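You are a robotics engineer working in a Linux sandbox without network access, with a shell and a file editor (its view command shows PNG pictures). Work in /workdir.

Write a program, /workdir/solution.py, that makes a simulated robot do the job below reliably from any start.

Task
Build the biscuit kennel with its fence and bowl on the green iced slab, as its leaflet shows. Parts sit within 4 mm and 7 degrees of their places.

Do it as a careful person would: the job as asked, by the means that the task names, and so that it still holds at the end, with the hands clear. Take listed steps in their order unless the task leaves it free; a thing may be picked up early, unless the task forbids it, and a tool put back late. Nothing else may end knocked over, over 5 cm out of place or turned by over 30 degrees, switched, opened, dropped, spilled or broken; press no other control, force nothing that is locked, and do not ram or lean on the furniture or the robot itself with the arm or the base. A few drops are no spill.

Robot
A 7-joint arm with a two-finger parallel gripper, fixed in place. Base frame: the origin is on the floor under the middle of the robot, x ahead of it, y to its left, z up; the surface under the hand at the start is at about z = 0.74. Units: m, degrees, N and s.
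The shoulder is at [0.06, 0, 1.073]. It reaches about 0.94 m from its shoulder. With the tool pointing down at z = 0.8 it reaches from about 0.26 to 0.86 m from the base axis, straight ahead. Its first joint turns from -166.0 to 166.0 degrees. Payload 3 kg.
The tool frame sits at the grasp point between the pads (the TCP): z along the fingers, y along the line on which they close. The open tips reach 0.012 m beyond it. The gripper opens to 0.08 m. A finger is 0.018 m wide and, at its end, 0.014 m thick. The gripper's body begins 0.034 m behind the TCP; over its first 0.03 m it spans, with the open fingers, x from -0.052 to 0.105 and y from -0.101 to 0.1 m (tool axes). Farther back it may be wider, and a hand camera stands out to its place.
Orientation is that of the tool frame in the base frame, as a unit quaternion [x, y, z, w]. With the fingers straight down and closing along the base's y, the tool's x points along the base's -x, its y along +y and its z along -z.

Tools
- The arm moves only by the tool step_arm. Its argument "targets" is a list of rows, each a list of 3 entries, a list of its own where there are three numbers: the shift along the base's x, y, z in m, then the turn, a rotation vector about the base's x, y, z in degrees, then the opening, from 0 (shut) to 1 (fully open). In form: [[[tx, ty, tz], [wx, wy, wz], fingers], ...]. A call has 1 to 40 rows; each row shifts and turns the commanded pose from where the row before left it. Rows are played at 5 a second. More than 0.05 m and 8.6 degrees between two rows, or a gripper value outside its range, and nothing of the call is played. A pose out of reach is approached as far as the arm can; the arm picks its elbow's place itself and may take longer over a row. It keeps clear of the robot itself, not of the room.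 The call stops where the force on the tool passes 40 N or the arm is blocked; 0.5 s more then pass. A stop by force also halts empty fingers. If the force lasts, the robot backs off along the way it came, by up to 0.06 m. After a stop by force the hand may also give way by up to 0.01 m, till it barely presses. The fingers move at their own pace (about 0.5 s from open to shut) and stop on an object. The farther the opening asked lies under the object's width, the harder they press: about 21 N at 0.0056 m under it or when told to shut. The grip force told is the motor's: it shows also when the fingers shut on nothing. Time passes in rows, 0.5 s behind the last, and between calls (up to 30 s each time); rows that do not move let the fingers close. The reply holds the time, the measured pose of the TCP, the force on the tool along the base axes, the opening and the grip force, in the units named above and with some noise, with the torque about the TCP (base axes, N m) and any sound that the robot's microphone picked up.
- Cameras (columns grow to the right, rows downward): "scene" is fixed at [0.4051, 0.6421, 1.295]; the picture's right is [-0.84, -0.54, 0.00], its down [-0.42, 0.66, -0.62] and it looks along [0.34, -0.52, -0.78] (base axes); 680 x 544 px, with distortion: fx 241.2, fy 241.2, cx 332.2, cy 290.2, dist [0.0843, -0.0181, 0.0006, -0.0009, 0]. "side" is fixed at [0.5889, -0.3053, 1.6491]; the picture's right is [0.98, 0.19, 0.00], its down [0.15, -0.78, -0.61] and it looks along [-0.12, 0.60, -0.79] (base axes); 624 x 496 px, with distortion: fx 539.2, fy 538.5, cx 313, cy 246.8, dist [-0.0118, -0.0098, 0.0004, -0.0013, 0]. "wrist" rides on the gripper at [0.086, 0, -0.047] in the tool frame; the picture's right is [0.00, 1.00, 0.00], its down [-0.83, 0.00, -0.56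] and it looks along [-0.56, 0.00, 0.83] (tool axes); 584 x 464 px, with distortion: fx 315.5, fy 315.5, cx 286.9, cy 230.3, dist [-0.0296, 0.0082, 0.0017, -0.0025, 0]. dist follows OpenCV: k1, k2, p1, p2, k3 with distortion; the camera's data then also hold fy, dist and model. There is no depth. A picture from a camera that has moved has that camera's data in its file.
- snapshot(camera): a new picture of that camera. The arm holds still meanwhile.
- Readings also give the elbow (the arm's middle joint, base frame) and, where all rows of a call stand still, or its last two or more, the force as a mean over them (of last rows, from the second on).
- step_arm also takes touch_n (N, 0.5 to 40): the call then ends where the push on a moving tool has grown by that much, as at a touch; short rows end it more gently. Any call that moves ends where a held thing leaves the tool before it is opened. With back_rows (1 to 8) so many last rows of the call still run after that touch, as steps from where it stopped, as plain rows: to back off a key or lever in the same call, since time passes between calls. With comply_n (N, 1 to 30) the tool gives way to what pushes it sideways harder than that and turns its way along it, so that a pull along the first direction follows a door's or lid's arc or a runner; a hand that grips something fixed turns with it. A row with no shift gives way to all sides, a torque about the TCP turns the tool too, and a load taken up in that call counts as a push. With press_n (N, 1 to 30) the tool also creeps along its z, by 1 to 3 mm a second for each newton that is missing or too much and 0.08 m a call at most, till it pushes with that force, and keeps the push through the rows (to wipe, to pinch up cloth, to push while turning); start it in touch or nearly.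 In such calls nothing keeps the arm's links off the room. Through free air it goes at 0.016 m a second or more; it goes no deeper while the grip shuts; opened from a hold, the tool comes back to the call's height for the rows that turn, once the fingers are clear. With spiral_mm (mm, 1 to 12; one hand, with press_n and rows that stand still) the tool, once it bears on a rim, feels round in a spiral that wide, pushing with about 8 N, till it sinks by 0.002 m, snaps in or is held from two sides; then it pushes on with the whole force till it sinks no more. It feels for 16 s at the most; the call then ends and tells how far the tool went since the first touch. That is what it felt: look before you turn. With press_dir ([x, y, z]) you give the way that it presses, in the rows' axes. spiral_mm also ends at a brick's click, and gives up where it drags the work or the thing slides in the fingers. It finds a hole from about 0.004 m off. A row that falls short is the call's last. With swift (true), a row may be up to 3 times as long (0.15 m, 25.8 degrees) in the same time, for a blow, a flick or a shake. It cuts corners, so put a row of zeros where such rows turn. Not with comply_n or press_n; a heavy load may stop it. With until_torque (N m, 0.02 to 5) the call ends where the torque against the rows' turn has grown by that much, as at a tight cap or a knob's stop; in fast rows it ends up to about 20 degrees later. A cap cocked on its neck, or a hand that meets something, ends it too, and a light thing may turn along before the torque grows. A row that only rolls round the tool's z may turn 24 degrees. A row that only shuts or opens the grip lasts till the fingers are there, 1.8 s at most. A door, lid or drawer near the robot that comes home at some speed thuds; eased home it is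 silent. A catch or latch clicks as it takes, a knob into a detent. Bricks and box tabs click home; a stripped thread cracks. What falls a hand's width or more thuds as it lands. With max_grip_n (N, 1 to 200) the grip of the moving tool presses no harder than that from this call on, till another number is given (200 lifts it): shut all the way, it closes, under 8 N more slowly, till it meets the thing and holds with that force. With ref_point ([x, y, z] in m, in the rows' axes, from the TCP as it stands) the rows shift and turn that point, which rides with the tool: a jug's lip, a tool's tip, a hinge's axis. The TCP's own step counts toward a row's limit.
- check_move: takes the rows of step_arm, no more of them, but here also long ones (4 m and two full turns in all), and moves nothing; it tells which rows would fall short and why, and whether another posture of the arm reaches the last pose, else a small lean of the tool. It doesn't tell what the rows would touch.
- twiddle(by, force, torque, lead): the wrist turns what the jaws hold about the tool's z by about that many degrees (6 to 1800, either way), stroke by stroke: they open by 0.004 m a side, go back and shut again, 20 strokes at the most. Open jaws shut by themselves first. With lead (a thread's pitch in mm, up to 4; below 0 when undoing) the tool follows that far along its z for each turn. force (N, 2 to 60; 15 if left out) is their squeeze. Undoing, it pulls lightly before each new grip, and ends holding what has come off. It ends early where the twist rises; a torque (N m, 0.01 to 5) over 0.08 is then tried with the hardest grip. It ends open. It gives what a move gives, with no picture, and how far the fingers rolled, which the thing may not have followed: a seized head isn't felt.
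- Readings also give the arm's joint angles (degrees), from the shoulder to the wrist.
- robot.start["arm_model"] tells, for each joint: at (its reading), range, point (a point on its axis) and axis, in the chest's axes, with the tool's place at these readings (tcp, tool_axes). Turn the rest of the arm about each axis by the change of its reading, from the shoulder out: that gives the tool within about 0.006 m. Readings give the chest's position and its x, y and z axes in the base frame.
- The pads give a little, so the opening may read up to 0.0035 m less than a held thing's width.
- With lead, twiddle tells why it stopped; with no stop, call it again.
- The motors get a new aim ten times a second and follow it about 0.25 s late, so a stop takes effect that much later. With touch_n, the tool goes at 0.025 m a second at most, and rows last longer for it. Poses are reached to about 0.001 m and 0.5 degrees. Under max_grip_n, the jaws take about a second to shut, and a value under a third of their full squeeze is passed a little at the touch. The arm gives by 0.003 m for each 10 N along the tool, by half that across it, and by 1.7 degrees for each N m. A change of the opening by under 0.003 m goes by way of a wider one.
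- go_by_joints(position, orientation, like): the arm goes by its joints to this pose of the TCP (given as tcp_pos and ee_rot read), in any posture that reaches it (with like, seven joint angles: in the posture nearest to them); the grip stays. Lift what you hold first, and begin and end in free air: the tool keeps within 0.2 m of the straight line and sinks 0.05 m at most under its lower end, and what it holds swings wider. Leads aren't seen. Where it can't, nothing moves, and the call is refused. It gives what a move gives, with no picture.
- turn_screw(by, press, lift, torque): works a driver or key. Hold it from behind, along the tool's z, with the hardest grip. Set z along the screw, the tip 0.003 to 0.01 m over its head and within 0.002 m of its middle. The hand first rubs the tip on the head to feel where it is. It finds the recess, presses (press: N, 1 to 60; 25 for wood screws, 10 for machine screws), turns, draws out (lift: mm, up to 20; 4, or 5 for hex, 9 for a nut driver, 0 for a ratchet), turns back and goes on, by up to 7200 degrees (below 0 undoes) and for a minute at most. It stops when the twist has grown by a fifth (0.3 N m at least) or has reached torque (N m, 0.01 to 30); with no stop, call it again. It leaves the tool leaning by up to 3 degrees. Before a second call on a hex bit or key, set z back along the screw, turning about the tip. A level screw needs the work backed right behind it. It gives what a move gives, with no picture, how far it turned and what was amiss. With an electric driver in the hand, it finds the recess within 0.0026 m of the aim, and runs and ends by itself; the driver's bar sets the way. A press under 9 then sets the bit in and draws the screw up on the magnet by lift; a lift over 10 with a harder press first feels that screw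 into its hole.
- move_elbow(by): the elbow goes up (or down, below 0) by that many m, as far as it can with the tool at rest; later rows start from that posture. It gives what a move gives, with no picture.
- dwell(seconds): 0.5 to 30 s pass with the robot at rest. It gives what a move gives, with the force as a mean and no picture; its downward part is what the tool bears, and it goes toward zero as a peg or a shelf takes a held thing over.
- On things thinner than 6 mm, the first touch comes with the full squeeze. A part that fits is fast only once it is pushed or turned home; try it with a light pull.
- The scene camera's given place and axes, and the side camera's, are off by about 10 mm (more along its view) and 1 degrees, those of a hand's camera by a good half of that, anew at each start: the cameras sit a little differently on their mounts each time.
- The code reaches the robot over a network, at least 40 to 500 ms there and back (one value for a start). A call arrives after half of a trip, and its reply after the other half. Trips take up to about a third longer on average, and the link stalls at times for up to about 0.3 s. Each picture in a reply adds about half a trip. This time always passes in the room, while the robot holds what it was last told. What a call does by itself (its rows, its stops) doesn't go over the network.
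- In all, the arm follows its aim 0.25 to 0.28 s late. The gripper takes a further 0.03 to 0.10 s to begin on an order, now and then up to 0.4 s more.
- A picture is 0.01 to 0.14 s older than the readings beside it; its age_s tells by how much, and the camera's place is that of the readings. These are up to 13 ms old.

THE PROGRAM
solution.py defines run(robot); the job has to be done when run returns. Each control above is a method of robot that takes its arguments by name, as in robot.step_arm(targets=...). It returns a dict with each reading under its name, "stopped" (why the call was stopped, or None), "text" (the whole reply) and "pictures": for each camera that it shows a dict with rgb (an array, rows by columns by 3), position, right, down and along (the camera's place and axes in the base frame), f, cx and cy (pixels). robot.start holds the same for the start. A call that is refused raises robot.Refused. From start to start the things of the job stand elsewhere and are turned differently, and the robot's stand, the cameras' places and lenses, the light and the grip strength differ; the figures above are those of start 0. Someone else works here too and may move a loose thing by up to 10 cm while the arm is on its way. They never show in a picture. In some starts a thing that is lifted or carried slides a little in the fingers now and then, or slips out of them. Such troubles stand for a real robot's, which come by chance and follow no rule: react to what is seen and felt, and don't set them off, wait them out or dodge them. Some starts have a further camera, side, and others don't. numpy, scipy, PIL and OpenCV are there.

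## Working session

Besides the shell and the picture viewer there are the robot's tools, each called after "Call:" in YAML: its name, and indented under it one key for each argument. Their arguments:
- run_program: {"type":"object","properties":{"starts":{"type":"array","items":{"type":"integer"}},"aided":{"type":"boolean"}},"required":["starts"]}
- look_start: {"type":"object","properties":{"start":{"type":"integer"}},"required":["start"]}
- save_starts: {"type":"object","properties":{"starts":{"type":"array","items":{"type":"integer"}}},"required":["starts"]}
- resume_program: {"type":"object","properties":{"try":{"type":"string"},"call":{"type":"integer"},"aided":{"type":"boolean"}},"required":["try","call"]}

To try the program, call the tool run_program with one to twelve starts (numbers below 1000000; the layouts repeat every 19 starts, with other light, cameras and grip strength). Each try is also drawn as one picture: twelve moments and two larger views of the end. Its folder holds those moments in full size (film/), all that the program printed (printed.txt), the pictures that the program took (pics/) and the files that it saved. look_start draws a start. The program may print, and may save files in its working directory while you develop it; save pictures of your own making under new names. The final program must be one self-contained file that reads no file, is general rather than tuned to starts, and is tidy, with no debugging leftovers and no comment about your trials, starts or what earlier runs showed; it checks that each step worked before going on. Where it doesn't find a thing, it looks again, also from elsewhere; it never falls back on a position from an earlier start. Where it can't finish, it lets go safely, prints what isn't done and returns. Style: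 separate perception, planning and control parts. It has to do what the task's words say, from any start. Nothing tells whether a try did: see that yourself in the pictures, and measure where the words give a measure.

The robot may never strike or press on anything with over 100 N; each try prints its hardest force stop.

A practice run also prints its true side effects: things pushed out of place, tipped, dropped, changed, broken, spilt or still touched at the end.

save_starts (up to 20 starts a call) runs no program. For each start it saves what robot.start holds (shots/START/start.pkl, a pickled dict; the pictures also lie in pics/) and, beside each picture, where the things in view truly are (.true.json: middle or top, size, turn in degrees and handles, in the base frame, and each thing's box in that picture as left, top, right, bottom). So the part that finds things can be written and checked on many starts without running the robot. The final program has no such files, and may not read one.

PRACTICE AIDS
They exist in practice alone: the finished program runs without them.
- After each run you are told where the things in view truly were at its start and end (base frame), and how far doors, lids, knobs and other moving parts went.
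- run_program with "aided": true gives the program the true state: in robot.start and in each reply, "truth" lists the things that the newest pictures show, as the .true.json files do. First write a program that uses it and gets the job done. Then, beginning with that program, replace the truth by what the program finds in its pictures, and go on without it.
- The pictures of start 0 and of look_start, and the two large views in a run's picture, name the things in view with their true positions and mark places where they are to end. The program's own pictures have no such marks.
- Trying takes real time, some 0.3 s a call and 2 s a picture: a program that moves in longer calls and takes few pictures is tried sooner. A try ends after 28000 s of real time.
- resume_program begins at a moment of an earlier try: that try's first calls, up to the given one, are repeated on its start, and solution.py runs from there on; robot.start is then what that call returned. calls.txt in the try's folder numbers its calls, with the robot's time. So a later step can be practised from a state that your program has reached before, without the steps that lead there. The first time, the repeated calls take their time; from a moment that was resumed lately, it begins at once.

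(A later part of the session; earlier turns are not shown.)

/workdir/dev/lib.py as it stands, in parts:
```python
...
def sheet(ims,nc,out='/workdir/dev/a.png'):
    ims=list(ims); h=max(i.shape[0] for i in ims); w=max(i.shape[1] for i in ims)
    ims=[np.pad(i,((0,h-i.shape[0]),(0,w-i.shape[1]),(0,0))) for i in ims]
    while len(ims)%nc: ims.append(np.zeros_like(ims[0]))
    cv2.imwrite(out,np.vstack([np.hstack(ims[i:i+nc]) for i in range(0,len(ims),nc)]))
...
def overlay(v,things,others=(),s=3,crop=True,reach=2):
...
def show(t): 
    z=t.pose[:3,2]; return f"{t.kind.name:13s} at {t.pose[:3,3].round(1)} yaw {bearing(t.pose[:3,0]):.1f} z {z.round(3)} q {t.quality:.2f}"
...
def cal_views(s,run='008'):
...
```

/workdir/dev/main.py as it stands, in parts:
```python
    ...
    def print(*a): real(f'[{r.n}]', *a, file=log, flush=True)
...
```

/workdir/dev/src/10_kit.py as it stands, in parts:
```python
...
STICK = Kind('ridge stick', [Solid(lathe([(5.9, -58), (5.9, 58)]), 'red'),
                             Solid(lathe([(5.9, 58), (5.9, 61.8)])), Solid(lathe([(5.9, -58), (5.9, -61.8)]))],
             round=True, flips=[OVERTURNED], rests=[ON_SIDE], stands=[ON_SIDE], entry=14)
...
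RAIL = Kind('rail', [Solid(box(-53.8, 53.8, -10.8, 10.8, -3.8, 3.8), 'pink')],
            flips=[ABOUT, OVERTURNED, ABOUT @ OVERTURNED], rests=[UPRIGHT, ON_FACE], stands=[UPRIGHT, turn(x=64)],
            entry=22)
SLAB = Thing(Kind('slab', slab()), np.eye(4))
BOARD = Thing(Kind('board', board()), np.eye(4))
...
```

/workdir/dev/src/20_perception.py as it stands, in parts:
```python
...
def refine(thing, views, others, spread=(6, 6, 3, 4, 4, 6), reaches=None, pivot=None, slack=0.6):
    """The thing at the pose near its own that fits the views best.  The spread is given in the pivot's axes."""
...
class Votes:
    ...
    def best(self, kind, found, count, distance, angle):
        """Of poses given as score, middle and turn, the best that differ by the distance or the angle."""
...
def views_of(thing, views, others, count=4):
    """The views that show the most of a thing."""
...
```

```bash
cd /workdir/dev; cat src/30_planning.py src/40_control.py
```

```text
# ======================================================================================================================
# Planning
# ======================================================================================================================

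CAMERA = np.array([86.0, 0.0, -47.0])       # in the tool frame
# The hand as boxes in the tool frame that reach back to the arm: x from, x to, half width, front end.
HAND = np.array([(-23, 23, 101, -34), (-33, 33, 102, -60), (-53, 0, 18, -44), (70, 109, 17, -45), (0, 80, 20, -56),
                 (-55, 55, 55, -95), (-80, 80, 80, -150)], float)
# A finger in the same way: half width along x, thickness, front end.
FINGERS = np.array([(9, 14, 12), (10, 21, -7), (11, 28, -15)], float)
# The room: the leaflet leans back behind the board, and a tall cupboard stands past the end with the racks.
ROOM = np.vstack([apply(move(y=186) @ turn(x=-30), lattice((-215, 0, 0), (220, 0, 310), 8)),
                  lattice((-437, -260, 0), (-437, 330, 450), 10)])
CARRY_HEIGHT = 62.0                         # things are carried no lower, so that they clear a post wherever it stands


def pointing(place, heading, lean=0.0):
    """A tool pose.  The camera looks toward the heading, and a lean above zero raises it."""
    return move(*place) @ turn(z=heading) @ turn(y=lean) @ DOWN


def split_turn(tool):
    """The heading of a tool pose, and the rotation vector that leans it from there."""
    axis = np.cross((0, 0, -1), tool[:3, 2])
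    lean = unit(axis) * angle_between((0, 0, -1), tool[:3, 2])
    return bearing(-(turn(*-lean) @ tool)[:3, 0]), lean


class Reach:
    """What the arm can reach with its elbow up.  `board` is the board's pose in the base frame."""

    def __init__(self, start):
        model = start['arm_model']
        points, axes = np.array(model['point']) * 1000, np.array(model['axis'])
        self.base_shoulder = np.array(start['chest position']) * 1000 + points[1] @ np.array(start['chest axes'])
        self.upper, self.fore = length(points[3] - points[1]), length(points[5] - points[3])
        self.crank = angle_between(points[5] - points[3], axes[4])
        hand = np.array(model['tcp']) * 1000 - points[5]
        self.ahead, self.aside = hand @ axes[6], length(np.cross(hand, axes[6]))
        self.roll_range = model['range'][6]
        self.board = np.eye(4)

    @property
    def shoulder(self):
        return apply(inverse(self.board), self.base_shoulder)

    def posture(self, tool):
        """The stretch that is left in mm, and the bend and the roll of the wrist."""
        along = tool[:3, 2]
        hub = tool[:3, 3] - self.ahead * along - self.shoulder
        outward = unit(hub - (hub @ along) * along)
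        wrist = hub - self.aside * outward
        span = length(wrist)
        cosine = (self.fore ** 2 + span ** 2 - self.upper ** 2) / (2 * self.fore * span)
        dip = np.arccos(min(cosine, 1)) + np.radians(self.crank) - np.arcsin(wrist[2] / span)
        forearm = np.r_[unit(wrist[:2]) * np.cos(dip), -np.sin(dip)]
        bend = bearing((forearm @ along, forearm @ outward))
        middle = np.mean(self.roll_range)
        roll = middle + wrap(bearing((-outward @ tool[:3, 0], outward @ tool[:3, 1])) - middle)
        return self.upper + self.fore - span, bend, roll

    def strain(self, tool):
        """A cost that grows toward the limits of the arm, and is infinite past them."""
        spare, bend, roll = self.posture(tool)
        margins = np.array([(spare - 5) / 5, (bend - 7) / 3, (160 - bend) / 6,
                            (roll - self.roll_range[0] - 8) / 8, (self.roll_range[1] - 8 - roll) / 8])
        return np.inf if margins.min() < 0 else 1.5 * float(np.exp(-margins).sum())

    def drawn_in(self, tool, spare=8):
        """The pose, moved toward the robot as far as it takes to reach it."""
        inward = unit((self.shoulder - tool[:3, 3]) * (1, 1, 0))
        while self.posture(tool)[0] < spare:
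            tool = move(*inward) @ tool
        return tool


class Obstacles:
    """The room, the board, the slab and the given things, as points."""

    def __init__(self, things):
        self.things = [BOARD, SLAB] + things
        flat = lattice((-430, -205), (480, 190), 5)
        clouds = [apply(thing.pose, thing.kind.cloud) for thing in self.things]
        clouds[:2] = [cloud[cloud[:, 2] > ground(*cloud[:, :2].T) + 1] for cloud in clouds[:2]]
        self.points = np.vstack([ROOM, np.c_[flat, ground(*flat.T)]] + clouds)

    def near(self, pose, low, high):
        """The points inside a box of the pose's frame, in that frame."""
        local = apply(inverse(pose), self.points)
        return local[((local > low) & (local < high)).all(axis=1)]

    def gaps(self, tool, opening):
        """The room left around the fingers and around the rest of the hand, in mm."""
        x, y, z = self.near(tool, (-110, -130, -260), (140, 130, 40)).T[:, :, None]
        half, thick, tip = FINGERS.T
        around_fingers = abs(x) - half, abs(abs(y) - (opening + thick) / 2) - thick / 2, z - tip
        back, front, wide, end = HAND.T
        around_hand = np.maximum(back - x, x - front), abs(y) - wide, z - end
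        return [float(np.sqrt(sum(np.maximum(d, 0) ** 2 for d in outside).min(initial=900)))
                for outside in (around_fingers, around_hand)]

    def gap(self, thing):
        """The room left around a thing, in mm."""
        points = self.near(thing.pose, thing.kind.low - 30, thing.kind.high + 30)
        return float(thing.kind.distance(points).min(initial=30))

    def crowding(self, tool, opening):
        """A cost that grows as the hand comes close to something, and is infinite where it is too close."""
        at_fingers, at_hand = self.gaps(tool, opening)
        if at_fingers < 1.2 or at_hand < 4:
            return np.inf
        return float(2 * np.exp(-(at_fingers - 1.2) / 2) + 3 * np.exp(-(at_hand - 4) / 4))


@cache
def holds(kind):
    """Ways to hold a kind of part, as tool poses in its frame with their costs, the cheapest first."""
    leans = 0, 8, -8, 16, -16, 24, -24, 32, -32, 39, -39, 45
    if kind in GABLES:
        ways = [(abs(a) / 20 + abs(x) / 20 + (z > 81), pointing((x, 0, z), 0, a))
                for a in leans[:11] for x, z in ((0, 81), (0, 88), (12, 81), (-12, 81), (24, 73), (-24, 73))]
    elif kind is WALL:
        ways = [(abs(a) / 20 + abs(x) / 12, pointing((x, 0, 52), 0, a)) for a in leans[:7] for x in (0, -18, 18)]
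    elif kind is ROOF:
        def height(a):
            return 8 + 9.5 * np.cos(np.radians(a)) + 9 * abs(np.sin(np.radians(a)))
        ways = [(abs(a) / 20 + back / 2, turn(z=heading) @ pointing((back, 0, height(a)), 0, a) @ move(z=-2.5))
                for a in leans for heading in range(0, 180, 15) for back in ((0, 4) if a > 30 else (0,))]
    elif kind is STICK:
        ways = [(abs(a) / 20 + up / 10, ON_SIDE.T @ pointing((0, 0, up), 0, a)) for a in leans[:9] for up in (6, 8.5)]
    elif kind is BOWL:
        ways = [(abs(a) / 20 + z / 6, pointing((0, 0, z), 0, a) @ move(z=-2.5))
                for a in leans + (55, 65) for z in (17.5, 20, 22)]
    elif kind is POST:
        ways = [(abs(a) / 25 + z / 20, pointing((0, 0, z), 0, a) @ move(z=-2.5 - back))
                for a in leans + (52, 60, 68, 76) for z, back in ((27, 0), (33, 0), (28, 5))]
    else:
        ways = [(abs(a) / 20 + up / 6, pointing((0, 0, up), 0, a)) for a in leans[:9] for up in (3, 6.5, 9.5)]
    return sorted(ways, key=lambda way: way[0])


def equals(kind, pose):
    """The poses that are as good as this one, with their costs.  A gable may also lean a little in its clips."""
    poses = [pose @ flip for flip in [UPRIGHT] + kind.flips]
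    if kind.round:
        poses = [one @ turn(z=spin) for one in poses for spin in range(0, 360, 15)]
    tilts = (0, 1.5, -1.5, 3, -3, 4.5, -4.5, 6, -6, 7, -7, 8, -8) if kind in GABLES else (0,)
    return [(0.5 * abs(tilt), one @ turn(x=tilt)) for tilt in tilts for one in poses]


@dataclass
class Transfer:
    """How to take a thing and where to put it."""
    cost: float
    thing: Thing
    hold: np.ndarray                # the tool in the part's frame
    pick: np.ndarray                # the tool in the frame of the thing as it stands
    opening: float
    place: np.ndarray               # the part in the board frame


class Planner:
    def __init__(self, reach):
        self.reach = reach

    def cheapest(self, kind, poses, hold, obstacles, opening, heights):
        """Of these poses of a part, the one at which the hand holds it with the least trouble."""
        ranked = []
        for cost, pose in poses:
            tool = pose @ hold
            slant = angle_between(tool[:3, 2], (0, 0, -1))
            if slant < 80 and abs(tool[2, 1]) < 0.75:
                cost += (slant / 40) ** 2 + abs(self.reach.posture(tool)[2] + 20) / 400
                ranked.append((cost + max(self.reach.strain(move(z=z) @ tool) for z in heights), pose))
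        best = np.inf, None
        for cost, pose in sorted(ranked, key=lambda entry: entry[0]):
            if cost >= best[0]:
                break
            tool = pose @ hold
            cost += obstacles.crowding(tool, opening(tool))
            if cost < best[0]:
                eye = apply(tool, CAMERA + (0, 0, -40))
                cost += 3 * hidden(eye, apply(pose, kind.core[:12]), obstacles.things[:-1]).mean()
                best = min(best, (cost, pose), key=lambda entry: entry[0])
        return best

    def transfer(self, thing, places, others):
        """The best way to bring a thing to one of the places, or None."""
        kind, best = thing.kind, None
        around = Obstacles(others + [thing])
        stands = [(cost, pose) for cost, pose in equals(kind, thing.pose)]
        goals = [(Obstacles(others + [Thing(kind, place)]), equals(kind, place)) for place in places]

        def opening(tool):
            off_centre = apply(inverse(thing.pose), tool[:3, 3])[1] if kind.colour == 'biscuit' else 0
            return kind.width + 14 + 2 * abs(off_centre)

        for cost, hold in holds(kind):
            if best and cost >= best.cost:
                break
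            taking, stand = self.cheapest(kind, stands, hold, around, opening, (0, 20))
            for obstacles, poses in goals:
                if cost + taking < (best.cost if best else np.inf):
                    putting, place = self.cheapest(kind, poses, hold, obstacles, lambda _: kind.width + 9,
                                                   (0, kind.entry))
                    if cost + taking + putting < (best.cost if best else np.inf):
                        best = Transfer(cost + taking + putting, thing, hold, inverse(thing.pose) @ stand @ hold,
                                        opening(stand @ hold), place)
        return best

    def viewpoint(self, target, heading, lean, height, obstacles):
        """A safe tool pose near that height whose camera sees the target clear of the fingers."""
        tool = pointing((0, 0, height), heading, lean)
        camera, sight = apply(tool, CAMERA), tool[:3, :3] @ (-0.45, 0, 1)
        tool = move(*(target - camera - sight * (target[2] - camera[2]) / sight[2])) @ tool
        for _ in range(60):
            tool = self.reach.drawn_in(tool, 15)
            if min(obstacles.gaps(tool, 80)) > 18:
                break
            tool = move(*unit((-tool[0, 3], -100 - tool[1, 3], 300)) * 5) @ tool
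        return tool

    def lookouts(self, tool, opening, obstacles):
        """Two poses behind a grasp from which to see the part: a far one to the side and a near one in line."""
        near = self.reach.drawn_in(tool @ move(z=-45), 4)
        for aside, back in ((50, 100), (-50, 100), (25, 100), (-25, 100), (0, 100)):
            far = self.reach.drawn_in(tool @ move(y=aside, z=-back), 4)
            if all(min(obstacles.gaps(pose, opening)) > 8 for pose in self.line(far, near)[:-1]):
                return far, near
        return self.reach.drawn_in(move(z=60) @ near, 4), near

    def parking(self, thing, others):
        """Free places on the board, well within reach, where a thing can be set down to be taken anew."""
        kind, obstacles = thing.kind, Obstacles(others)
        obstacles.points = obstacles.points[obstacles.points[:, 2] > 1]
        spots = lattice((-330, -110), (330, 110), 22)
        places = []
        for x, y in sorted(spots.tolist(), key=lambda spot: length(spot - thing.pose[:2, 3])):
            if len(places) < 2 and self.reach.posture(pointing((x, y, 20), 90))[0] > 15:
                stand = move(x, y, -apply(kind.rests[0], kind.corners)[:, 2].min()) @ kind.rests[0]
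                turns = [move(x, y) @ turn(z=a) @ move(-x, -y) @ stand for a in range(0, 180, 180 if kind.round else 30)]
                free = [pose for pose in turns if obstacles.gap(Thing(kind, pose)) > 14]
                if len(free) == len(turns) and all(length(stand[:3, 3] - other[0][:3, 3]) > 80 for other in places):
                    places.append(free)
        return [pose for free in places for pose in free]

    def line(self, start, end, step=30.0):
        """Poses from one to another, one to a row, that set off and arrive gently.  The wrist rolls the way it can."""
        (heading, lean), (end_heading, end_lean) = split_turn(start), split_turn(end)
        sweep = wrap(bearing(end[:3, 3] - self.reach.shoulder) - bearing(start[:3, 3] - self.reach.shoulder))
        roll = self.reach.posture(end)[2] - self.reach.posture(start)[2]
        spin = sweep - roll + wrap(end_heading - heading - sweep + roll)
        shift, tilt = end[:3, 3] - start[:3, 3], end_lean - lean
        rows = max(length(shift) / step, (abs(spin) + length(tilt)) / 8)
        count = int(np.ceil(max(1.5 * rows, np.sqrt(length(shift) * 15 / step), 1)))
        shares = np.arange(1, count + 1) / count
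        return [move(*start[:3, 3] + s * shift) @ turn(*lean + s * tilt) @ turn(z=heading + s * spin) @ DOWN
                for s in 3 * shares ** 2 - 2 * shares ** 3]

    def route(self, start, end, obstacles, opening, held=None, step=30.0):
        """Up, across and down, no higher than it has to be.  The pose of a held thing is given in the tool frame."""
        def clear(tool):
            if held:
                thing = Thing(held.kind, tool @ held.pose)
                if apply(thing.pose, held.kind.corners)[:, 2].min() < CARRY_HEIGHT or obstacles.gap(thing) < 12:
                    return False
            return tool[2, 3] > CARRY_HEIGHT + 15 and min(obstacles.gaps(tool, opening)) > 12

        for height in np.arange(min(start[2, 3], end[2, 3]), 480, 12):
            top = [self.reach.drawn_in(move(z=max(height - tool[2, 3], 0)) @ tool, 4) for tool in (start, end)]
            across = [self.reach.drawn_in(tool, 3) for tool in self.line(*top, step)]
            if all(clear(tool) for tool in [top[0]] + across):
                return self.line(start, top[0], step) + across + self.line(top[1], end, step)
        raise Trouble('there is no clear way for the hand')


# ======================================================================================================================
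# Control
# ======================================================================================================================

class Arm:
    """Moves the tool through poses in the board frame, and keeps track of the pose that the robot was last told."""

    def __init__(self, robot, reach):
        self.robot, self.reach = robot, reach
        self.read(robot.start)
        self.told, self.grip = self.reading, self.opening

    def read(self, reply):
        self.reading = frame(Rotation.from_quat(reply['ee_rot']).as_matrix(), np.array(reply['tcp_pos']) * 1000)
        self.opening = reply['opening'] * 1000
        self.force = np.array(reply['wrist_force']) @ self.reach.board[:3, :3]

    @property
    def pose(self):
        return inverse(self.reach.board) @ self.reading

    @property
    def aim(self):
        return inverse(self.reach.board) @ self.told

    def play(self, poses, touch=None):
        """Goes through the poses, one to a row.  With a touch force it stops at a touch, and tells if it did."""
        for first in range(0, len(poses), 40):
            start, rows = self.told, []
            for pose in poses[first:first + 40]:
                row = difference(self.told, self.reach.board @ pose).round(1)
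                rows.append([(row[:3] / 1000).round(4).tolist(), row[3:].tolist(), float(np.clip(self.grip / 80, 0, 1))])
                self.told = frame(turn(*row[3:])[:3, :3] @ self.told[:3, :3], self.told[:3, 3] + row[:3])
            try:
                reply = self.robot.step_arm(targets=rows, **({'touch_n': touch} if touch else {}))
            except self.robot.Refused as refusal:
                self.told = start
                raise Trouble(f'a move was refused ({refusal})') from None
            self.read(reply)
            stop = reply['stopped'] or ''
            if touch and 'as was asked' in stop:
                self.told = self.reading
                return True
            error = difference(self.told, self.reading)
            if stop or length(error[:3]) > 12 or length(error[3:]) > 6:
                self.told = self.reading
                raise Trouble(stop or 'the arm fell short')
        return False

    def creep(self, end, step, touch=None):
        """Goes straight to a pose at an even pace."""
        start, change = self.aim, difference(self.aim, end)
        count = int(np.ceil(max(length(change[:3]) / step, length(change[3:]) / 4, 1)))
        return self.play([frame(turn(*change[3:] * n / count)[:3, :3] @ start[:3, :3],
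                                start[:3, 3] + change[:3] * n / count) for n in range(1, count + 1)], touch)

    def settle(self, pose):
        """Goes to a pose nearby, in free air, and takes out the error that the readings show there."""
        for _ in range(4):
            self.creep(pose, 3)
            error = difference(self.told, self.reading)
            self.told = frame(turn(*error[3:] / 2)[:3, :3] @ self.told[:3, :3], self.told[:3, 3] + error[:3] / 2)
            if length(error[:3]) < 0.7 and length(error[3:]) < 0.5:
                break

    def set_fingers(self, opening):
        self.grip = opening
        self.play([self.aim] * 2)
```

```bash
cd /workdir/dev; cat src/50_job.py dbg.py main.py; cat lib.py t12.py
```

```text
# ======================================================================================================================
# The job
# ======================================================================================================================

SURFACE = 740.0                     # rough height of the table in the base frame
# Looks, each as the point looked at, the heading and the lean of the tool, and its height.
SLAB_LOOKS = [((-40, 50), 135, 20, 150), ((-30, 55), 180, -12, 165), ((40, 55), 180, 18, 150),
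              ((60, 45), 90, -18, 170), ((-20, 45), 45, 0, 150), ((30, 55), 0, 18, 150)]
TABLE_LOOKS = [((330, 80), 10, 0, 165), ((320, 40), 75, -5, 165), ((300, -100), 50, -5, 160), ((190, -120), 0, -10, 150),
               ((50, -120), 0, -12, 150), ((-90, -120), 10, -12, 150), ((-230, -135), 15, -8, 160),
               ((-240, -10), 0, 0, 180), ((-230, 75), 20, 0, 190), ((-310, -120), 90, -5, 150),
               ((-280, 115), 180, 0, 185), ((-290, 20), 180, 0, 180), ((-300, -65), 180, -5, 170),
               ((-320, -150), 170, -8, 165), ((-150, -120), 170, -12, 150), ((0, -120), 170, -12, 150),
               ((150, -110), 150, -10, 150)]
NEAR_ENOUGH = 3.0, 5.0              # how far from its seat a part may be measured, and by what angle
# Shifts to try where a part does not go in: along the camera's line of sight, where it is least sure, and across it.
NUDGES = [(0, 0), (0, 0), (2, 0), (-2, 0), (0, 1.5), (0, -1.5), (4, 0), (-4, 0), (2.5, 2), (-2.5, -2), (2.5, -2),
          (-2.5, 2), (6, 0), (-6, 0), (0, 3), (0, -3)]
TRIES = 6


class Builder:
    def __init__(self, robot):
        self.robot, self.reach = robot, Reach(robot.start)
        self.arm, self.planner = Arm(robot, self.reach), Planner(self.reach)
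        self.eye = Eye(robot, self.arm)
        self.seats, self.loose = leaflet(), []
        self.held = None            # the thing in the fingers, with its pose in the tool frame

    def things(self, without=None):
        return [thing for thing in [seat.thing for seat in self.seats] + self.loose if thing and thing is not without]

    def scenery(self, without=None):
        return [BOARD, SLAB] + self.things(without)

    def missing(self):
        """The kinds of the parts whose whereabouts are not known, one entry for each."""
        kinds = [seat.kind for seat in self.seats]
        for thing in self.things() + [self.held] * bool(self.held):
            kinds.remove(thing.kind)
        return kinds

    def travel(self, tool):
        opening = max(self.arm.opening, self.arm.grip)
        self.arm.play(self.planner.route(self.arm.aim, tool, Obstacles(self.things()), opening, self.held,
                                         22 if self.held else 36))

    # ---- Looking around

    def look_at(self, spot, heading, lean, height):
        target = np.r_[spot, ground(*spot)]
        self.travel(self.planner.viewpoint(target, heading, lean, height, Obstacles(self.things())))
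        return self.eye.look()

    def find_slab(self):
        """Sets the board frame roughly, from the first pictures or else from a sweep over the table."""
        lawn = SURFACE - TABLE + LAWN
        for picture in self.robot.start['pictures'].values():
            if (board := spot_slab(View(picture), lawn)) is not None:
                self.reach.board = board
                return
        for sweep in (0, 35, 70, -35, -70):
            place = apply(turn(z=sweep + bearing(self.robot.start['tcp_pos'])), (520, 0, SURFACE + 330))
            self.arm.play(self.planner.line(self.arm.aim, pointing(place, bearing(place))))
            for view in (self.eye.look(), View(self.robot.snapshot(camera='scene')['pictures']['scene'])):
                if (board := spot_slab(view, lawn)) is not None:
                    self.reach.board = board
                    return
        raise Trouble('the green slab is nowhere to be seen')

    def look_over_slab(self):
        """Measures the slab's place and the camera's mount, and returns the views that it took for that."""
        self.find_slab()
        for extra in (0, 30, 60):
            view = self.look_at(LAWN_MIDDLE, 90, 0, 260 + extra)
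            if (board := spot_slab(view, self.reach.board[2, 3] + LAWN)) is not None:
                self.reach.board = board
            views = [self.look_at(spot, heading, lean, height + extra) for spot, heading, lean, height in SLAB_LOOKS]
            self.eye.balance(views)
            if self.eye.calibrate(views) > 0.6:
                return views
        raise Trouble('the slab could not be measured')

    def look_over_table(self, sweep=0, extra=0):
        return [self.look_at(spot, np.clip(heading + sweep, -15, 195), lean, height + extra)
                for spot, heading, lean, height in TABLE_LOOKS]

    def look_around(self, spot, height=170):
        return [self.look_at(spot, heading, -5, height) for heading in (0, 60, 120, 180)]

    def take_stock(self):
        """Measures the slab, and finds the parts."""
        views = self.look_over_slab() + self.look_over_table()
        self.eye.calibrate(views)
        self.loose = recognise(views, self.missing(), [])
        if self.missing():
            self.loose += recognise(views + self.look_over_table(30, -15), self.missing(), self.things())

    def search(self, spot):
        """Looks for the missing parts around a spot, and then, if need be, all over the table."""
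        count, views = len(self.missing()), self.look_around(spot)
        self.loose += recognise(views, self.missing(), self.things())
        if len(self.missing()) == count:
            views += self.look_over_table(np.random.default_rng(len(self.eye.mounts)).uniform(-30, 30))
            self.loose = []
            self.loose = recognise(views + self.look_around(LAWN_MIDDLE, 200), self.missing(), self.things())

    def examine(self, thing, lookouts, spread):
        """Measures a loose thing from two poses.  If it is not there, it is struck off and searched for."""
        views = []
        for tool in lookouts:
            self.arm.play(self.planner.line(self.arm.aim, tool))
            views.append(self.eye.look())
            seen = settled(refine(thing, views, self.scenery(without=thing), spread))
            if DEBUG: print('     examine', show(seen), np.round(thing.off(seen.pose), 1))
            if seen.quality < FOUND / 2:
                break
        if seen.quality < FOUND:
            self.loose.remove(thing)
            self.search(thing.middle[:2])
            raise Trouble(f'the {thing.kind.name} is not where it was')
        thing.pose = seen.pose

    def regard_held(self):
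        """Measures how the part lies in the fingers, and returns it as it is in the room."""
        seen = refine_held(self.held, self.eye.look(), self.scenery())
        if DEBUG: print('     held', difference(self.held.pose, seen.pose), round(seen.quality, 2))
        if seen.quality > FOUND:
            self.held = seen
        return Thing(seen.kind, self.arm.pose @ self.held.pose)

    # ---- Handling one part

    def choose(self, seat):
        """The transfer that brings a part to the seat, or else to a place where it can be taken in a better way."""
        if not any(thing.kind is seat.kind for thing in self.loose):
            self.search(seat.pose[:2, 3])
        parts = sorted((thing for thing in self.loose if thing.kind is seat.kind), key=lambda t: t.off(seat.pose)[0])
        for thing in parts:
            if plan := self.planner.transfer(thing, [move(z=seat.drop) @ seat.pose], self.things(without=thing)):
                return plan
        for thing in parts:
            others = self.things(without=thing)
            if plan := self.planner.transfer(thing, self.planner.parking(thing, others), others):
                return plan
        raise Trouble(f'there is no {seat.kind.name} that the hand can take')

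    def pick(self, plan):
        thing, arm = plan.thing, self.arm
        expected = thing.pose
        lookouts = self.planner.lookouts(thing.pose @ plan.pick, plan.opening, Obstacles(self.things()))
        arm.grip = plan.opening
        self.travel(lookouts[0])
        self.examine(thing, lookouts, (4, 4, 2, 3, 3, 4))
        if np.any(np.array(thing.off(expected)) > (5, 8)):
            raise Trouble(f'the {thing.kind.name} has shifted')
        tool = thing.pose @ plan.pick
        arm.settle(self.reach.drawn_in(tool @ move(z=-30), 3))
        if arm.creep(tool, 3, touch=4):
            raise Trouble(f'the fingers touched something on their way to the {thing.kind.name}')
        arm.set_fingers(0)
        if DEBUG: print('     gripped', arm.opening, arm.force, difference(tool, arm.pose))
        if abs(arm.opening - (thing.kind.width - 1)) > 2.5:
            raise Trouble(f'the fingers have not closed on the {thing.kind.name}')
        self.loose.remove(thing)
        self.held = Thing(thing.kind, inverse(arm.pose) @ thing.pose @ plan.pick @ inverse(plan.hold))
        arm.creep(move(z=20) @ arm.aim, 4)

    def lower(self, place, drop):
        """Lowers the held part onto a place.  Where it meets something too early, it tries a little to the side."""
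        arm, kind = self.arm, self.held.kind
        height = kind.entry
        for number, nudge in enumerate(NUDGES):
            tool = place @ inverse(self.held.pose)
            tool = move(*apply(turn(z=split_turn(tool)[0]), (*nudge, 0))) @ tool
            arm.settle(move(z=height) @ tool)
            for touch in (3.5, 6, 6, 6):
                arm.creep(move(z=tool[2, 3] - arm.aim[2, 3] - (0 if drop else 4)) @ arm.aim, 1.5, touch)
                before, height = height, arm.pose[2, 3] - tool[2, 3]
                if DEBUG: print('     touch', nudge, round(height, 1), difference(tool, arm.pose))
                if height < 1.8:
                    return
                if height > before - 0.8:
                    break
            if number % 4 == 0:
                part = self.regard_held()
                height = (apply(part.pose, kind.corners) - apply(place, kind.corners))[:, 2].max()
                if height < 1.8:
                    return
            arm.creep(move(z=3) @ arm.aim, 3)
            height += 3
        raise Trouble(f'the {kind.name} does not go in')

    def let_go(self):
        """Opens the fingers and draws them back.  Returns the part, which is then among the loose things."""
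        thing = Thing(self.held.kind, self.arm.pose @ self.held.pose)
        self.held = None
        self.loose.append(thing)
        self.arm.set_fingers(thing.kind.width + 9)
        self.arm.creep(self.reach.drawn_in(self.arm.aim @ move(z=-30), 3), 5)
        return thing

    def fill(self, seat):
        """Brings a part to the seat, or at least nearer to it."""
        plan = self.choose(seat)
        if DEBUG: print(f'{seat.name}: cost {plan.cost:.1f} from {plan.thing.middle}', *(f'h {split_turn(T)[0]:.0f} lean {length(split_turn(T)[1]):.0f} post {np.round(self.reach.posture(T))}' for T in (plan.thing.pose @ plan.pick, plan.place @ plan.hold)))
        self.pick(plan)
        self.travel(move(z=seat.kind.entry + 4) @ plan.place @ inverse(self.held.pose))
        self.regard_held()
        self.lower(plan.place, seat.drop)
        tool = self.arm.aim
        thing = self.let_go()
        thing.pose = move(z=-seat.drop) @ plan.place
        self.examine(thing, self.planner.lookouts(tool, self.arm.grip, Obstacles(self.things()))[::-1], (2, 2, 1, 2, 2, 2))
        if DEBUG: print('   seated', np.round(thing.off(seat.pose), 1))
        if np.all(np.array(thing.off(seat.pose)) < NEAR_ENOUGH):
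            self.loose.remove(thing)
            seat.thing = thing

    def recover(self):
        """Frees the hand after a step has gone wrong."""
        arm = self.arm
        if self.held and arm.opening < self.held.kind.width - 4:
            spot, self.held = apply(arm.pose @ self.held.pose, self.held.kind.middle)[:2], None
            arm.set_fingers(30)
            arm.creep(self.reach.drawn_in(arm.aim @ move(z=-30), 3), 5)
            self.search(spot)
        elif self.held:
            arm.creep(move(z=-arm.aim[2, 3]) @ arm.aim, 2, touch=3)
            self.let_go()
        else:
            if arm.grip == 0:
                arm.set_fingers(arm.opening + 14)
            arm.creep(self.reach.drawn_in(arm.aim @ move(z=-30), 3), 5)

    # ---- The whole job

    def build(self):
        self.take_stock()
        if DEBUG: print('stock', [k.name for k in self.missing()], [round(t.quality, 2) for t in self.loose])
        for seat in self.seats:
            for _ in range(TRIES):
                try:
                    self.fill(seat)
                except Trouble as trouble:
                    print(f'{seat.name}: {trouble}')
                    self.recover()
                if seat.thing:
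                    break
            else:
                break
        self.travel(self.planner.viewpoint(np.array([0, 50, 0]), 90, 0, 280, Obstacles(self.things())))


# ---------------------------------------------------------------------------------------------------- dev only
import pickle, sys, time, traceback
np.set_printoptions(suppress=True, precision=1, linewidth=200)
LIMIT = 1150
class Recorder:
    def __init__(s, robot):
        s.r, s.start, s.Refused, s.n, s.b = robot, robot.start, robot.Refused, 0, None
        s.f = open('rec.pkl', 'wb'); s.truth = robot.start.get('truth'); s.clock = 0; s.stops = ''; s.last = robot.start
        pickle.dump(dict(call='start', reply=robot.start), s.f)
    def __getattr__(s, name):
        def call(**k):
            if s.clock > LIMIT: raise SystemError('dev time limit')
            r = getattr(s.r, name)(**k); s.n += 1
            tag = [f.name for f in traceback.extract_stack()[:-1]]; tag = tag[tag.index('run') + 1:] if 'run' in tag else tag
            e = dict(call=name, args=k, reply=r, tag=tag, n=s.n)
            if s.b:
                e.update(board=s.b.reach.board, mount_error=s.b.eye.mount_error, white=s.b.eye.white, opening=s.b.arm.opening, told=s.b.arm.told,
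                         things=[(t.kind.name, t.pose, any(q.thing is t for q in s.b.seats)) for t in s.b.things()], held=s.b.held and (s.b.held.kind.name, s.b.held.pose))
            pickle.dump(e, s.f); s.f.flush()
            if 'truth' in r and r.get('pictures'): s.truth = r['truth']
            if 'clock' in r:
                s.clock = r['clock']; s.last = r
                st = [l for l in r['text'].split('\n') if l.startswith('stops so far')]
                if st and st[0] != s.stops: s.stops = st[0]; print(f'  !! call {s.n} t={s.clock:.0f} {tag} {st[0]} | {r["stopped"]}')
            return r
        return call
def show(t):
    return f"{t.kind.name} {t.pose[:3,3]} yaw {bearing(t.pose[:3,0]):.1f} tilt {angle_between(t.pose[:3,2],(0,0,1)):.1f} q {t.quality:.2f}"
def run(robot):
    global DEBUG, print
    r = Recorder(robot); b = r.b = Builder(r); t0 = time.process_time(); DEBUG = True; log = open('log.txt', 'w'); real = print
    def print(*a): real(f'[{r.n}]', *a, file=log, flush=True)
    try: b.build()
    except Exception: traceback.print_exc(file=log)
    out = 'END', [s.name for s in b.seats if not s.thing][:1], 'clock', r.clock, 'calls', r.n, 'cpu', round(time.process_time() - t0)
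    print(*out); print = real
import glob,pickle,time,sys
for f in sorted(glob.glob('/workdir/dev/src/[0-9]*.py')): exec(compile(open(f).read(),f,'exec'))
np.set_printoptions(suppress=True,precision=2,linewidth=200)
MG=frame(np.array([[0,-.8269,-.5624],[1,0,0],[0,-.5624,.8269]]),(85.8,0,-47.6))
def old(f,opening=80,white=(1.03,1,.95)):
    he=np.load('/workdir/dev/he0.npy'); F=move(529.2,319.7,749.1)@turn(z=-45)
    d=pickle.load(open(f,'rb')); v=View(d['pictures']['wrist'],d.get('opening',opening/1000)*1000,white)
    v.camera=inverse(F)@v.given@twist(he); v.tool=inverse(F)@v.given@inverse(MG); return v
def V0(n): return old(f'/workdir/runs/002_start0/{n}.pkl' if n[0]=='v' else f'/workdir/runs/003_start0/{n}.pkl' if n[0]=='w' else f'/workdir/runs/007_start0/{n}.pkl')
def bgr(v,s=1): return cv2.resize((v.rgb[:,:,::-1].clip(0,1)*255).astype(np.uint8),None,fx=s,fy=s,interpolation=cv2.INTER_CUBIC)
def sheet(ims,nc,out='/workdir/dev/a.png'):
    ims=list(ims); h=max(i.shape[0] for i in ims); w=max(i.shape[1] for i in ims)
    ims=[np.pad(i,((0,h-i.shape[0]),(0,w-i.shape[1]),(0,0))) for i in ims]
    while len(ims)%nc: ims.append(np.zeros_like(ims[0]))
    cv2.imwrite(out,np.vstack([np.hstack(ims[i:i+nc]) for i in range(0,len(ims),nc)]))
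PAL=dict(white=(110,110,110),lawn=(0,120,0),cocoa=(120,40,40),biscuit=(0,140,255),carob=(255,0,0),pink=(255,150,255),red=(0,0,255),mint=(255,255,0))
def classes(v):
    im=np.zeros(v.rgb.shape,np.uint8)
    for c,col in PAL.items(): im[v.shade(c,v.camera[2,3]*1.15 if v.camera is not None else 300)>127]=col
    im[(v.shade('cocoa')>127)&(v.shade('biscuit')>127)&(v.shade('carob')<128)]=(0,70,130)
    return im
def overlay(v,things,others=(),s=3,crop=True,reach=2):
    im=bgr(v,s); P=[]
    for t in things:
        pose=inverse(v.camera)@t.pose; e=find_edges(v,t,pose,reach,[o for o in others if o is not t]); m=misfit(v,e,pose); p=v.project(apply(pose,e.points)); P.append(p)
        for q,w,r in zip(p,e.weights,m):
            cv2.circle(im,tuple(np.round(((q+.5)*s-.5)*16).astype(int)),int(16*max(1,s/2.5)),(0,255,255) if w>.1 and abs(r)<1.2 else (255,0,255) if w>.1 else (255,80,0),-1,cv2.LINE_AA,4)
    P=np.vstack(P) if P else np.zeros((0,2))
    if crop and len(P):
        a=np.maximum(P.min(0)-15,0).astype(int)*s; b=(P.max(0)+15).astype(int)*s; im=im[a[1]:b[1],a[0]:b[0]]
    return im[::-1,::-1]
def show(t): 
    z=t.pose[:3,2]; return f"{t.kind.name:13s} at {t.pose[:3,3].round(1)} yaw {bearing(t.pose[:3,0]):.1f} z {z.round(3)} q {t.quality:.2f}"
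import json
ORG={}
def board_of(s):
    s%=19
    if s not in ORG:
        for c in ('scene','wrist'):
            g=[t for t in json.load(open(f'/workdir/shots/{s}/pics/000_{c}.true.json'))['things'] if t['name'].startswith('closed')]
            if g: break
        o=np.array(g[0]['centre'][:2])*1000-turn(z=-45)[:2,:2]@[-270,115]; o0=np.array([529.2,319.7]); o=o0+np.round((o-o0)/35.355)*35.355
        ORG[s]=move(o[0],o[1],749.1)@turn(z=-45)
    return ORG[s]
NAMES={'closed':CLOSED_GABLE,'doorway':DOORWAY_GABLE,'wall':WALL,'roof':ROOF,'stick':STICK,'bowl':BOWL,'post':POST,'rail':RAIL}
def from_truth(truth,F):
    out=[]
    for t in truth:
        k=[v for n,v in NAMES.items() if n in t['name']]
        if not k: continue
        k=k[0]; p=apply(inverse(F),np.array(t['centre'])*1000); y=t['yaw']+45
        R=turn(z=y-90)@ON_SIDE if k is STICK else turn(z=y)
        th=Thing(k,move(*p)@R@move(*-k.middle)); th.tilt=t['tilt']; out.append(th)
    return out
def layout(s):
    th={}
    for f in glob.glob(f'/workdir/shots/{s}/pics/*.true.json'):
        for t in json.load(open(f))['things']: th[(t['name'],tuple(t['centre']))]=t
    return from_truth(th.values(),board_of(s))
def start_of(s): return pickle.load(open(f'/workdir/shots/{s}/start.pkl','rb'))
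KINDS={k.name:k for k in NAMES.values()}
def records(run):
    out=[]
    with open(f'/workdir/runs/{run}/rec.pkl','rb') as f:
        while True:
            try: out.append(pickle.load(f))
            except EOFError: return out
def shots_of(rec): return [e for e in rec if e['call']=='snapshot' and 'wrist' in e['reply']['pictures']]
def view_of(e,cal=None):
    cal=cal or e
    v=View(e['reply']['pictures']['wrist'],e['opening'],cal['white']); g=inverse(cal['board'])@v.given
    v.camera=g@cal['mount_error']; v.tool=g@inverse(MG); v.e=e; return v
class Stub: pass
def eye_for(board,s=0):
    arm=Stub(); arm.reach=Reach(start_of(s%19)); arm.reach.board=board; arm.opening=80
    eye=Eye(None,arm); eye.mounts=[MG]; return eye
S8=[21,23,26,27,28,29,30,31,33,35,36,37]
import os
def cal_views(s,run='008'):
    sh=[]
    for e in stream(f'{run}_start{s}'):
        if e['call']=='snapshot': sh.append(e)
        if len(sh)==(17 if run=='008' else 24): break
    vs=[view_of(e,sh[-1]) for e in sh]; f=f'/workdir/dev/cal_{run}_{s}.pkl'
    eye=eye_for(sh[-1]['board'],s); eye.mount_error=sh[-1]['mount_error']
    if os.path.exists(f): eye.arm.reach.board,eye.mount_error=pickle.load(open(f,'rb'))
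    for v in vs: eye.locate(v)
    if not os.path.exists(f):
        eye.calibrate(vs); pickle.dump((eye.arm.reach.board,eye.mount_error),open(f,'wb'))
    th={}
    for e in sh:
        for t in e['reply']['truth']: th[(t['name'],tuple(t['centre']))]=t
    return vs,from_truth(th.values(),eye.arm.reach.board)
def compare(found,truth):
    out=''; used=set()
    for t in truth:
        c=[f for f in found if f.kind is t.kind and length(f.middle-t.middle)<15]
        if not c: out+=f' MISS {t.kind.name}{t.middle.round()}'
        else:
            f=c[0]; used.add(f); d=length(f.middle-t.middle); a=abs(angle_between(f.pose[:3,2],t.pose[:3,2])); a=min(a,180-a)
            if d>2 or a>5 or f.quality<.6: out+=f' [{t.kind.name} d{d:.1f} a{a:.0f} q{f.quality:.2f}]'
    for f in found:
        if f not in used: out+=f' FALSE {f.kind.name}{f.middle.round()} q{f.quality:.2f}'
    return out
def stream(run):
    with open(f'/workdir/runs/{run}/rec.pkl','rb') as f:
        while True:
            try: yield pickle.load(f)
            except EOFError: return
def scene_of(e): return [BOARD,SLAB]+[Thing(KINDS[n],p) for n,p,_ in e['things']]
def truth_near(e,t):
    c=[x for x in from_truth(e['reply'].get('truth',[]),e['board']) if x.kind is t.kind]
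    return min(c,key=lambda x:length(x.middle-t.middle)) if c else None
from lib import *
import lib
lib.DEBUG=2*(len(sys.argv)==3)
for s in map(int,sys.argv[2:]):
    vs,tr=cal_views(s,sys.argv[1]); t0=time.time()
    f=Stocktaking(vs,[q.kind for q in leaflet()]).take([])
    print(s,len(tr),round(time.time()-t0),compare(f,tr),[f'{t.kind.name} tilt {angle_between(t.pose[:3,2],(0,0,1)):.0f} q{t.quality:.2f}' for t in f if t.kind is BOWL],flush=True)
```

```bash
cd /workdir/dev; python t12.py 010 39 40 42 43 > /tmp/a.txt 2>&1 & cd /workdir/dev; python t12.py 010 45 46 48 49 > /tmp/b.txt 2>&1; wait; cat /tmp/a.txt /tmp/b.txt; cat t30.py
```

```text
39 14 58  [ridge stick d2.8 a0 q0.43] [post d1.0 a0 q0.54] [rail d9.6 a87 q0.94] ['bowl tilt 0 q0.99']
40 14 32  ['bowl tilt 0 q1.00']
42 14 33  MISS post[-275.   89.   24.] ['bowl tilt 0 q1.30']
43 14 27  ['bowl tilt 0 q1.05']
45 14 39  [bowl d0.9 a25 q0.91] ['bowl tilt 155 q0.91']
46 14 32  [ridge stick d2.4 a0 q0.71] ['bowl tilt 0 q1.09']
48 14 24  ['bowl tilt 0 q1.05']
49 14 25  [bowl d0.8 a22 q1.00] ['bowl tilt 22 q1.00']
from lib import *
print({k.name:len(k.cloud) for k in list(KINDS.values())+[SLAB.kind,BOARD.kind]})
for run,s in [('010',x) for x in (39,40,42,43,45,46,48,49)]:
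    vs,tr=cal_views(s,run); t=[t for t in tr if t.kind is BOWL][0]; oth=[BOARD,SLAB]+[x for x in tr if x is not t]
    if t.tilt>10: t.pose=about(t.middle,turn(x=t.tilt))@t.pose
    best=views_of(t,vs,oth); t=refine(t,best,oth); out=[]
    for v in best:
        def br(r,z): return sample(v.rgb,v.project(apply(inverse(v.camera)@t.pose,lathe([(r,z)])))).mean(1)
        out.append((np.median(np.r_[br(4,18),br(8,18)]),np.median(np.max([br(r,18) for r in (13.6,14.2)],0))))
    print(s,' '.join(f'{a:.3f}/{b:.3f}={a/b:.2f}' for a,b in out),[supported(x,[BOARD,SLAB]) for x in tr].count(False))
```

View /workdir/start0/pics/000_side.png

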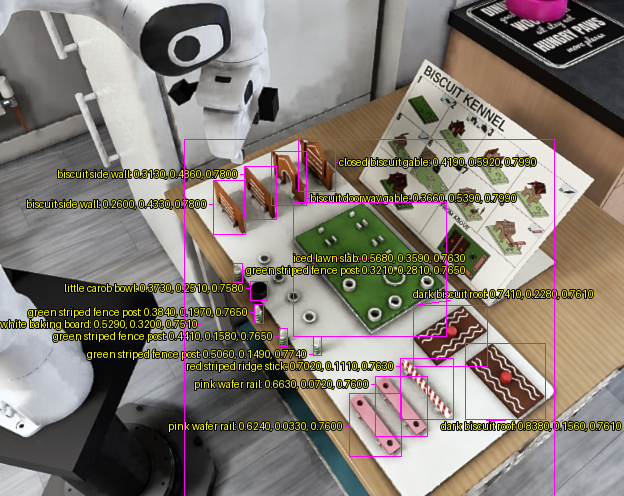

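```bash
cd /workdir/dev; python t12.py 010 39 2>&1 | cut -c1-150 | grep -i "rail\|stick"; cat > t31.py <<'E'
from lib import *
vs,tr=cal_views(39,'010')
ims=[]
for t in [t for t in tr if t.kind in (RAIL,STICK)]:
    oth=[BOARD,SLAB]+[x for x in tr if x is not t]; best=views_of(t,vs,oth); r=refine(t,best,oth); print(show(t),show(r))
    for v in best[:3]:
        ims.append(overlay(v,[r],oth,s=2))
sheet(ims,3)
E
python t31.py
```

```text
    0.68 rail          at [269.9 -79.9  10.8] yaw -0.1 z [-0.  0.  1.] q 1.15 True
    0.43 rail          at [ 270.2 -134.8   10.6] yaw -0.1 z [-0.  0.  1.] q 0.76 True
    0.32 rail          at [ 302.4 -134.9   10.8] yaw 179.7 z [ 0. -0.  1.] q 0.22 False
    0.28 rail          at [ 243.1 -134.7   10.9] yaw -0.1 z [-0. -0.  1.] q 0.17 False
    0.27 ridge stick   at [266.9 -25.4  13.7] yaw -180.0 z [ 1.  0. -0.] q 0.31 True
    0.59 rail          at [ 286.7 -135.    18.3] yaw -0.2 z [ 0.28 -0.32  0.91] q 0.21 False
    0.56 rail          at [ 293.3 -134.9   12.9] yaw -0.0 z [ 0.19 -0.1   0.98] q 0.25 False
    0.56 rail          at [ 281.6 -134.9   19.9] yaw -0.7 z [0.3  0.17 0.94] q 0.22 False
    0.54 rail          at [ 291.2 -135.2   12.8] yaw 179.5 z [ 0.07 -0.55  0.83] q 0.33 True
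    0.52 rail          at [ 270.6 -134.8   19.7] yaw -0.3 z [ 0.18 -0.02  0.98] q 0.45 False
    0.51 rail          at [ 270.5 -135.6   16.4] yaw 0.7 z [ 0.14 -0.44  0.89] q 0.37 False
    0.49 rail          at [ 303.5 -134.9   12.6] yaw 3.2 z [-0.33 -0.   -0.94] q 0.20 True
    0.4 rail          at [ 288.2 -139.9   13.2] yaw -178.6 z [-0.02  1.    0.07] q 0.21 True
    0.36 rail          at [ 269.7 -128.2    3.8] yaw -0.1 z [-0.   -1.    0.06] q 0.94 True
    0.3 rail          at [ 233.8 -128.2    3.8] yaw 0.3 z [ 0.01 -1.    0.06] q 0.20 True
    0.29 ridge stick   at [266.9 -25.4  13.7] yaw -180.0 z [ 1.  0. -0.] q 0.33 True
    0.27 ridge stick   at [280.1 -25.4  13.7] yaw -0.1 z [-1.  0. -0.] q 0.24 True
    0.25 ridge stick   at [251.1 -25.4  13.7] yaw -179.9 z [-1. -0.  0.] q 0.27 True
    0.23 ridge stick   at [292.4 -25.4  13.6] yaw 179.9 z [ 1. -0. -0.] q 0.23 True
    0.23 ridge stick   at [241.8 -25.3  13.4] yaw 0.0 z [-1. -0. -0.] q 0.23 True
    0.22 ridge stick   at [305.6 -25.4  13.6] yaw -0.1 z [ 1. -0.  0.] q 0.17 True
    0.2 ridge stick   at [230.8 -25.2  13.3] yaw 0.1 z [-1. -0. -0.] q 0.18 True
39 14 48  [ridge stick d2.8 a0 q0.43] [post d1.0 a0 q0.54] [rail d9.6 a87 q0.94] ['bowl tilt 0 q0.99']
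ridge stick   at [269.7 -25.1  13.8] yaw 0.0 z [1. 0. 0.] q 1.00 ridge stick   at [270.1 -25.4  13.7] yaw -93.0 z [ 1.  0. -0.] q 0.55
rail          at [270.4 -79.5  10.8] yaw 0.0 z [0. 0. 1.] q 1.00 rail          at [269.9 -79.9  10.8] yaw -0.1 z [-0.    0.01  1.  ] q 1.14
rail          at [ 270.3 -134.7   10.8] yaw 0.0 z [0. 0. 1.] q 1.00 rail          at [ 270.1 -134.8   10.6] yaw -0.1 z [ 0.01 -0.01  1.  ] q 0.90
```

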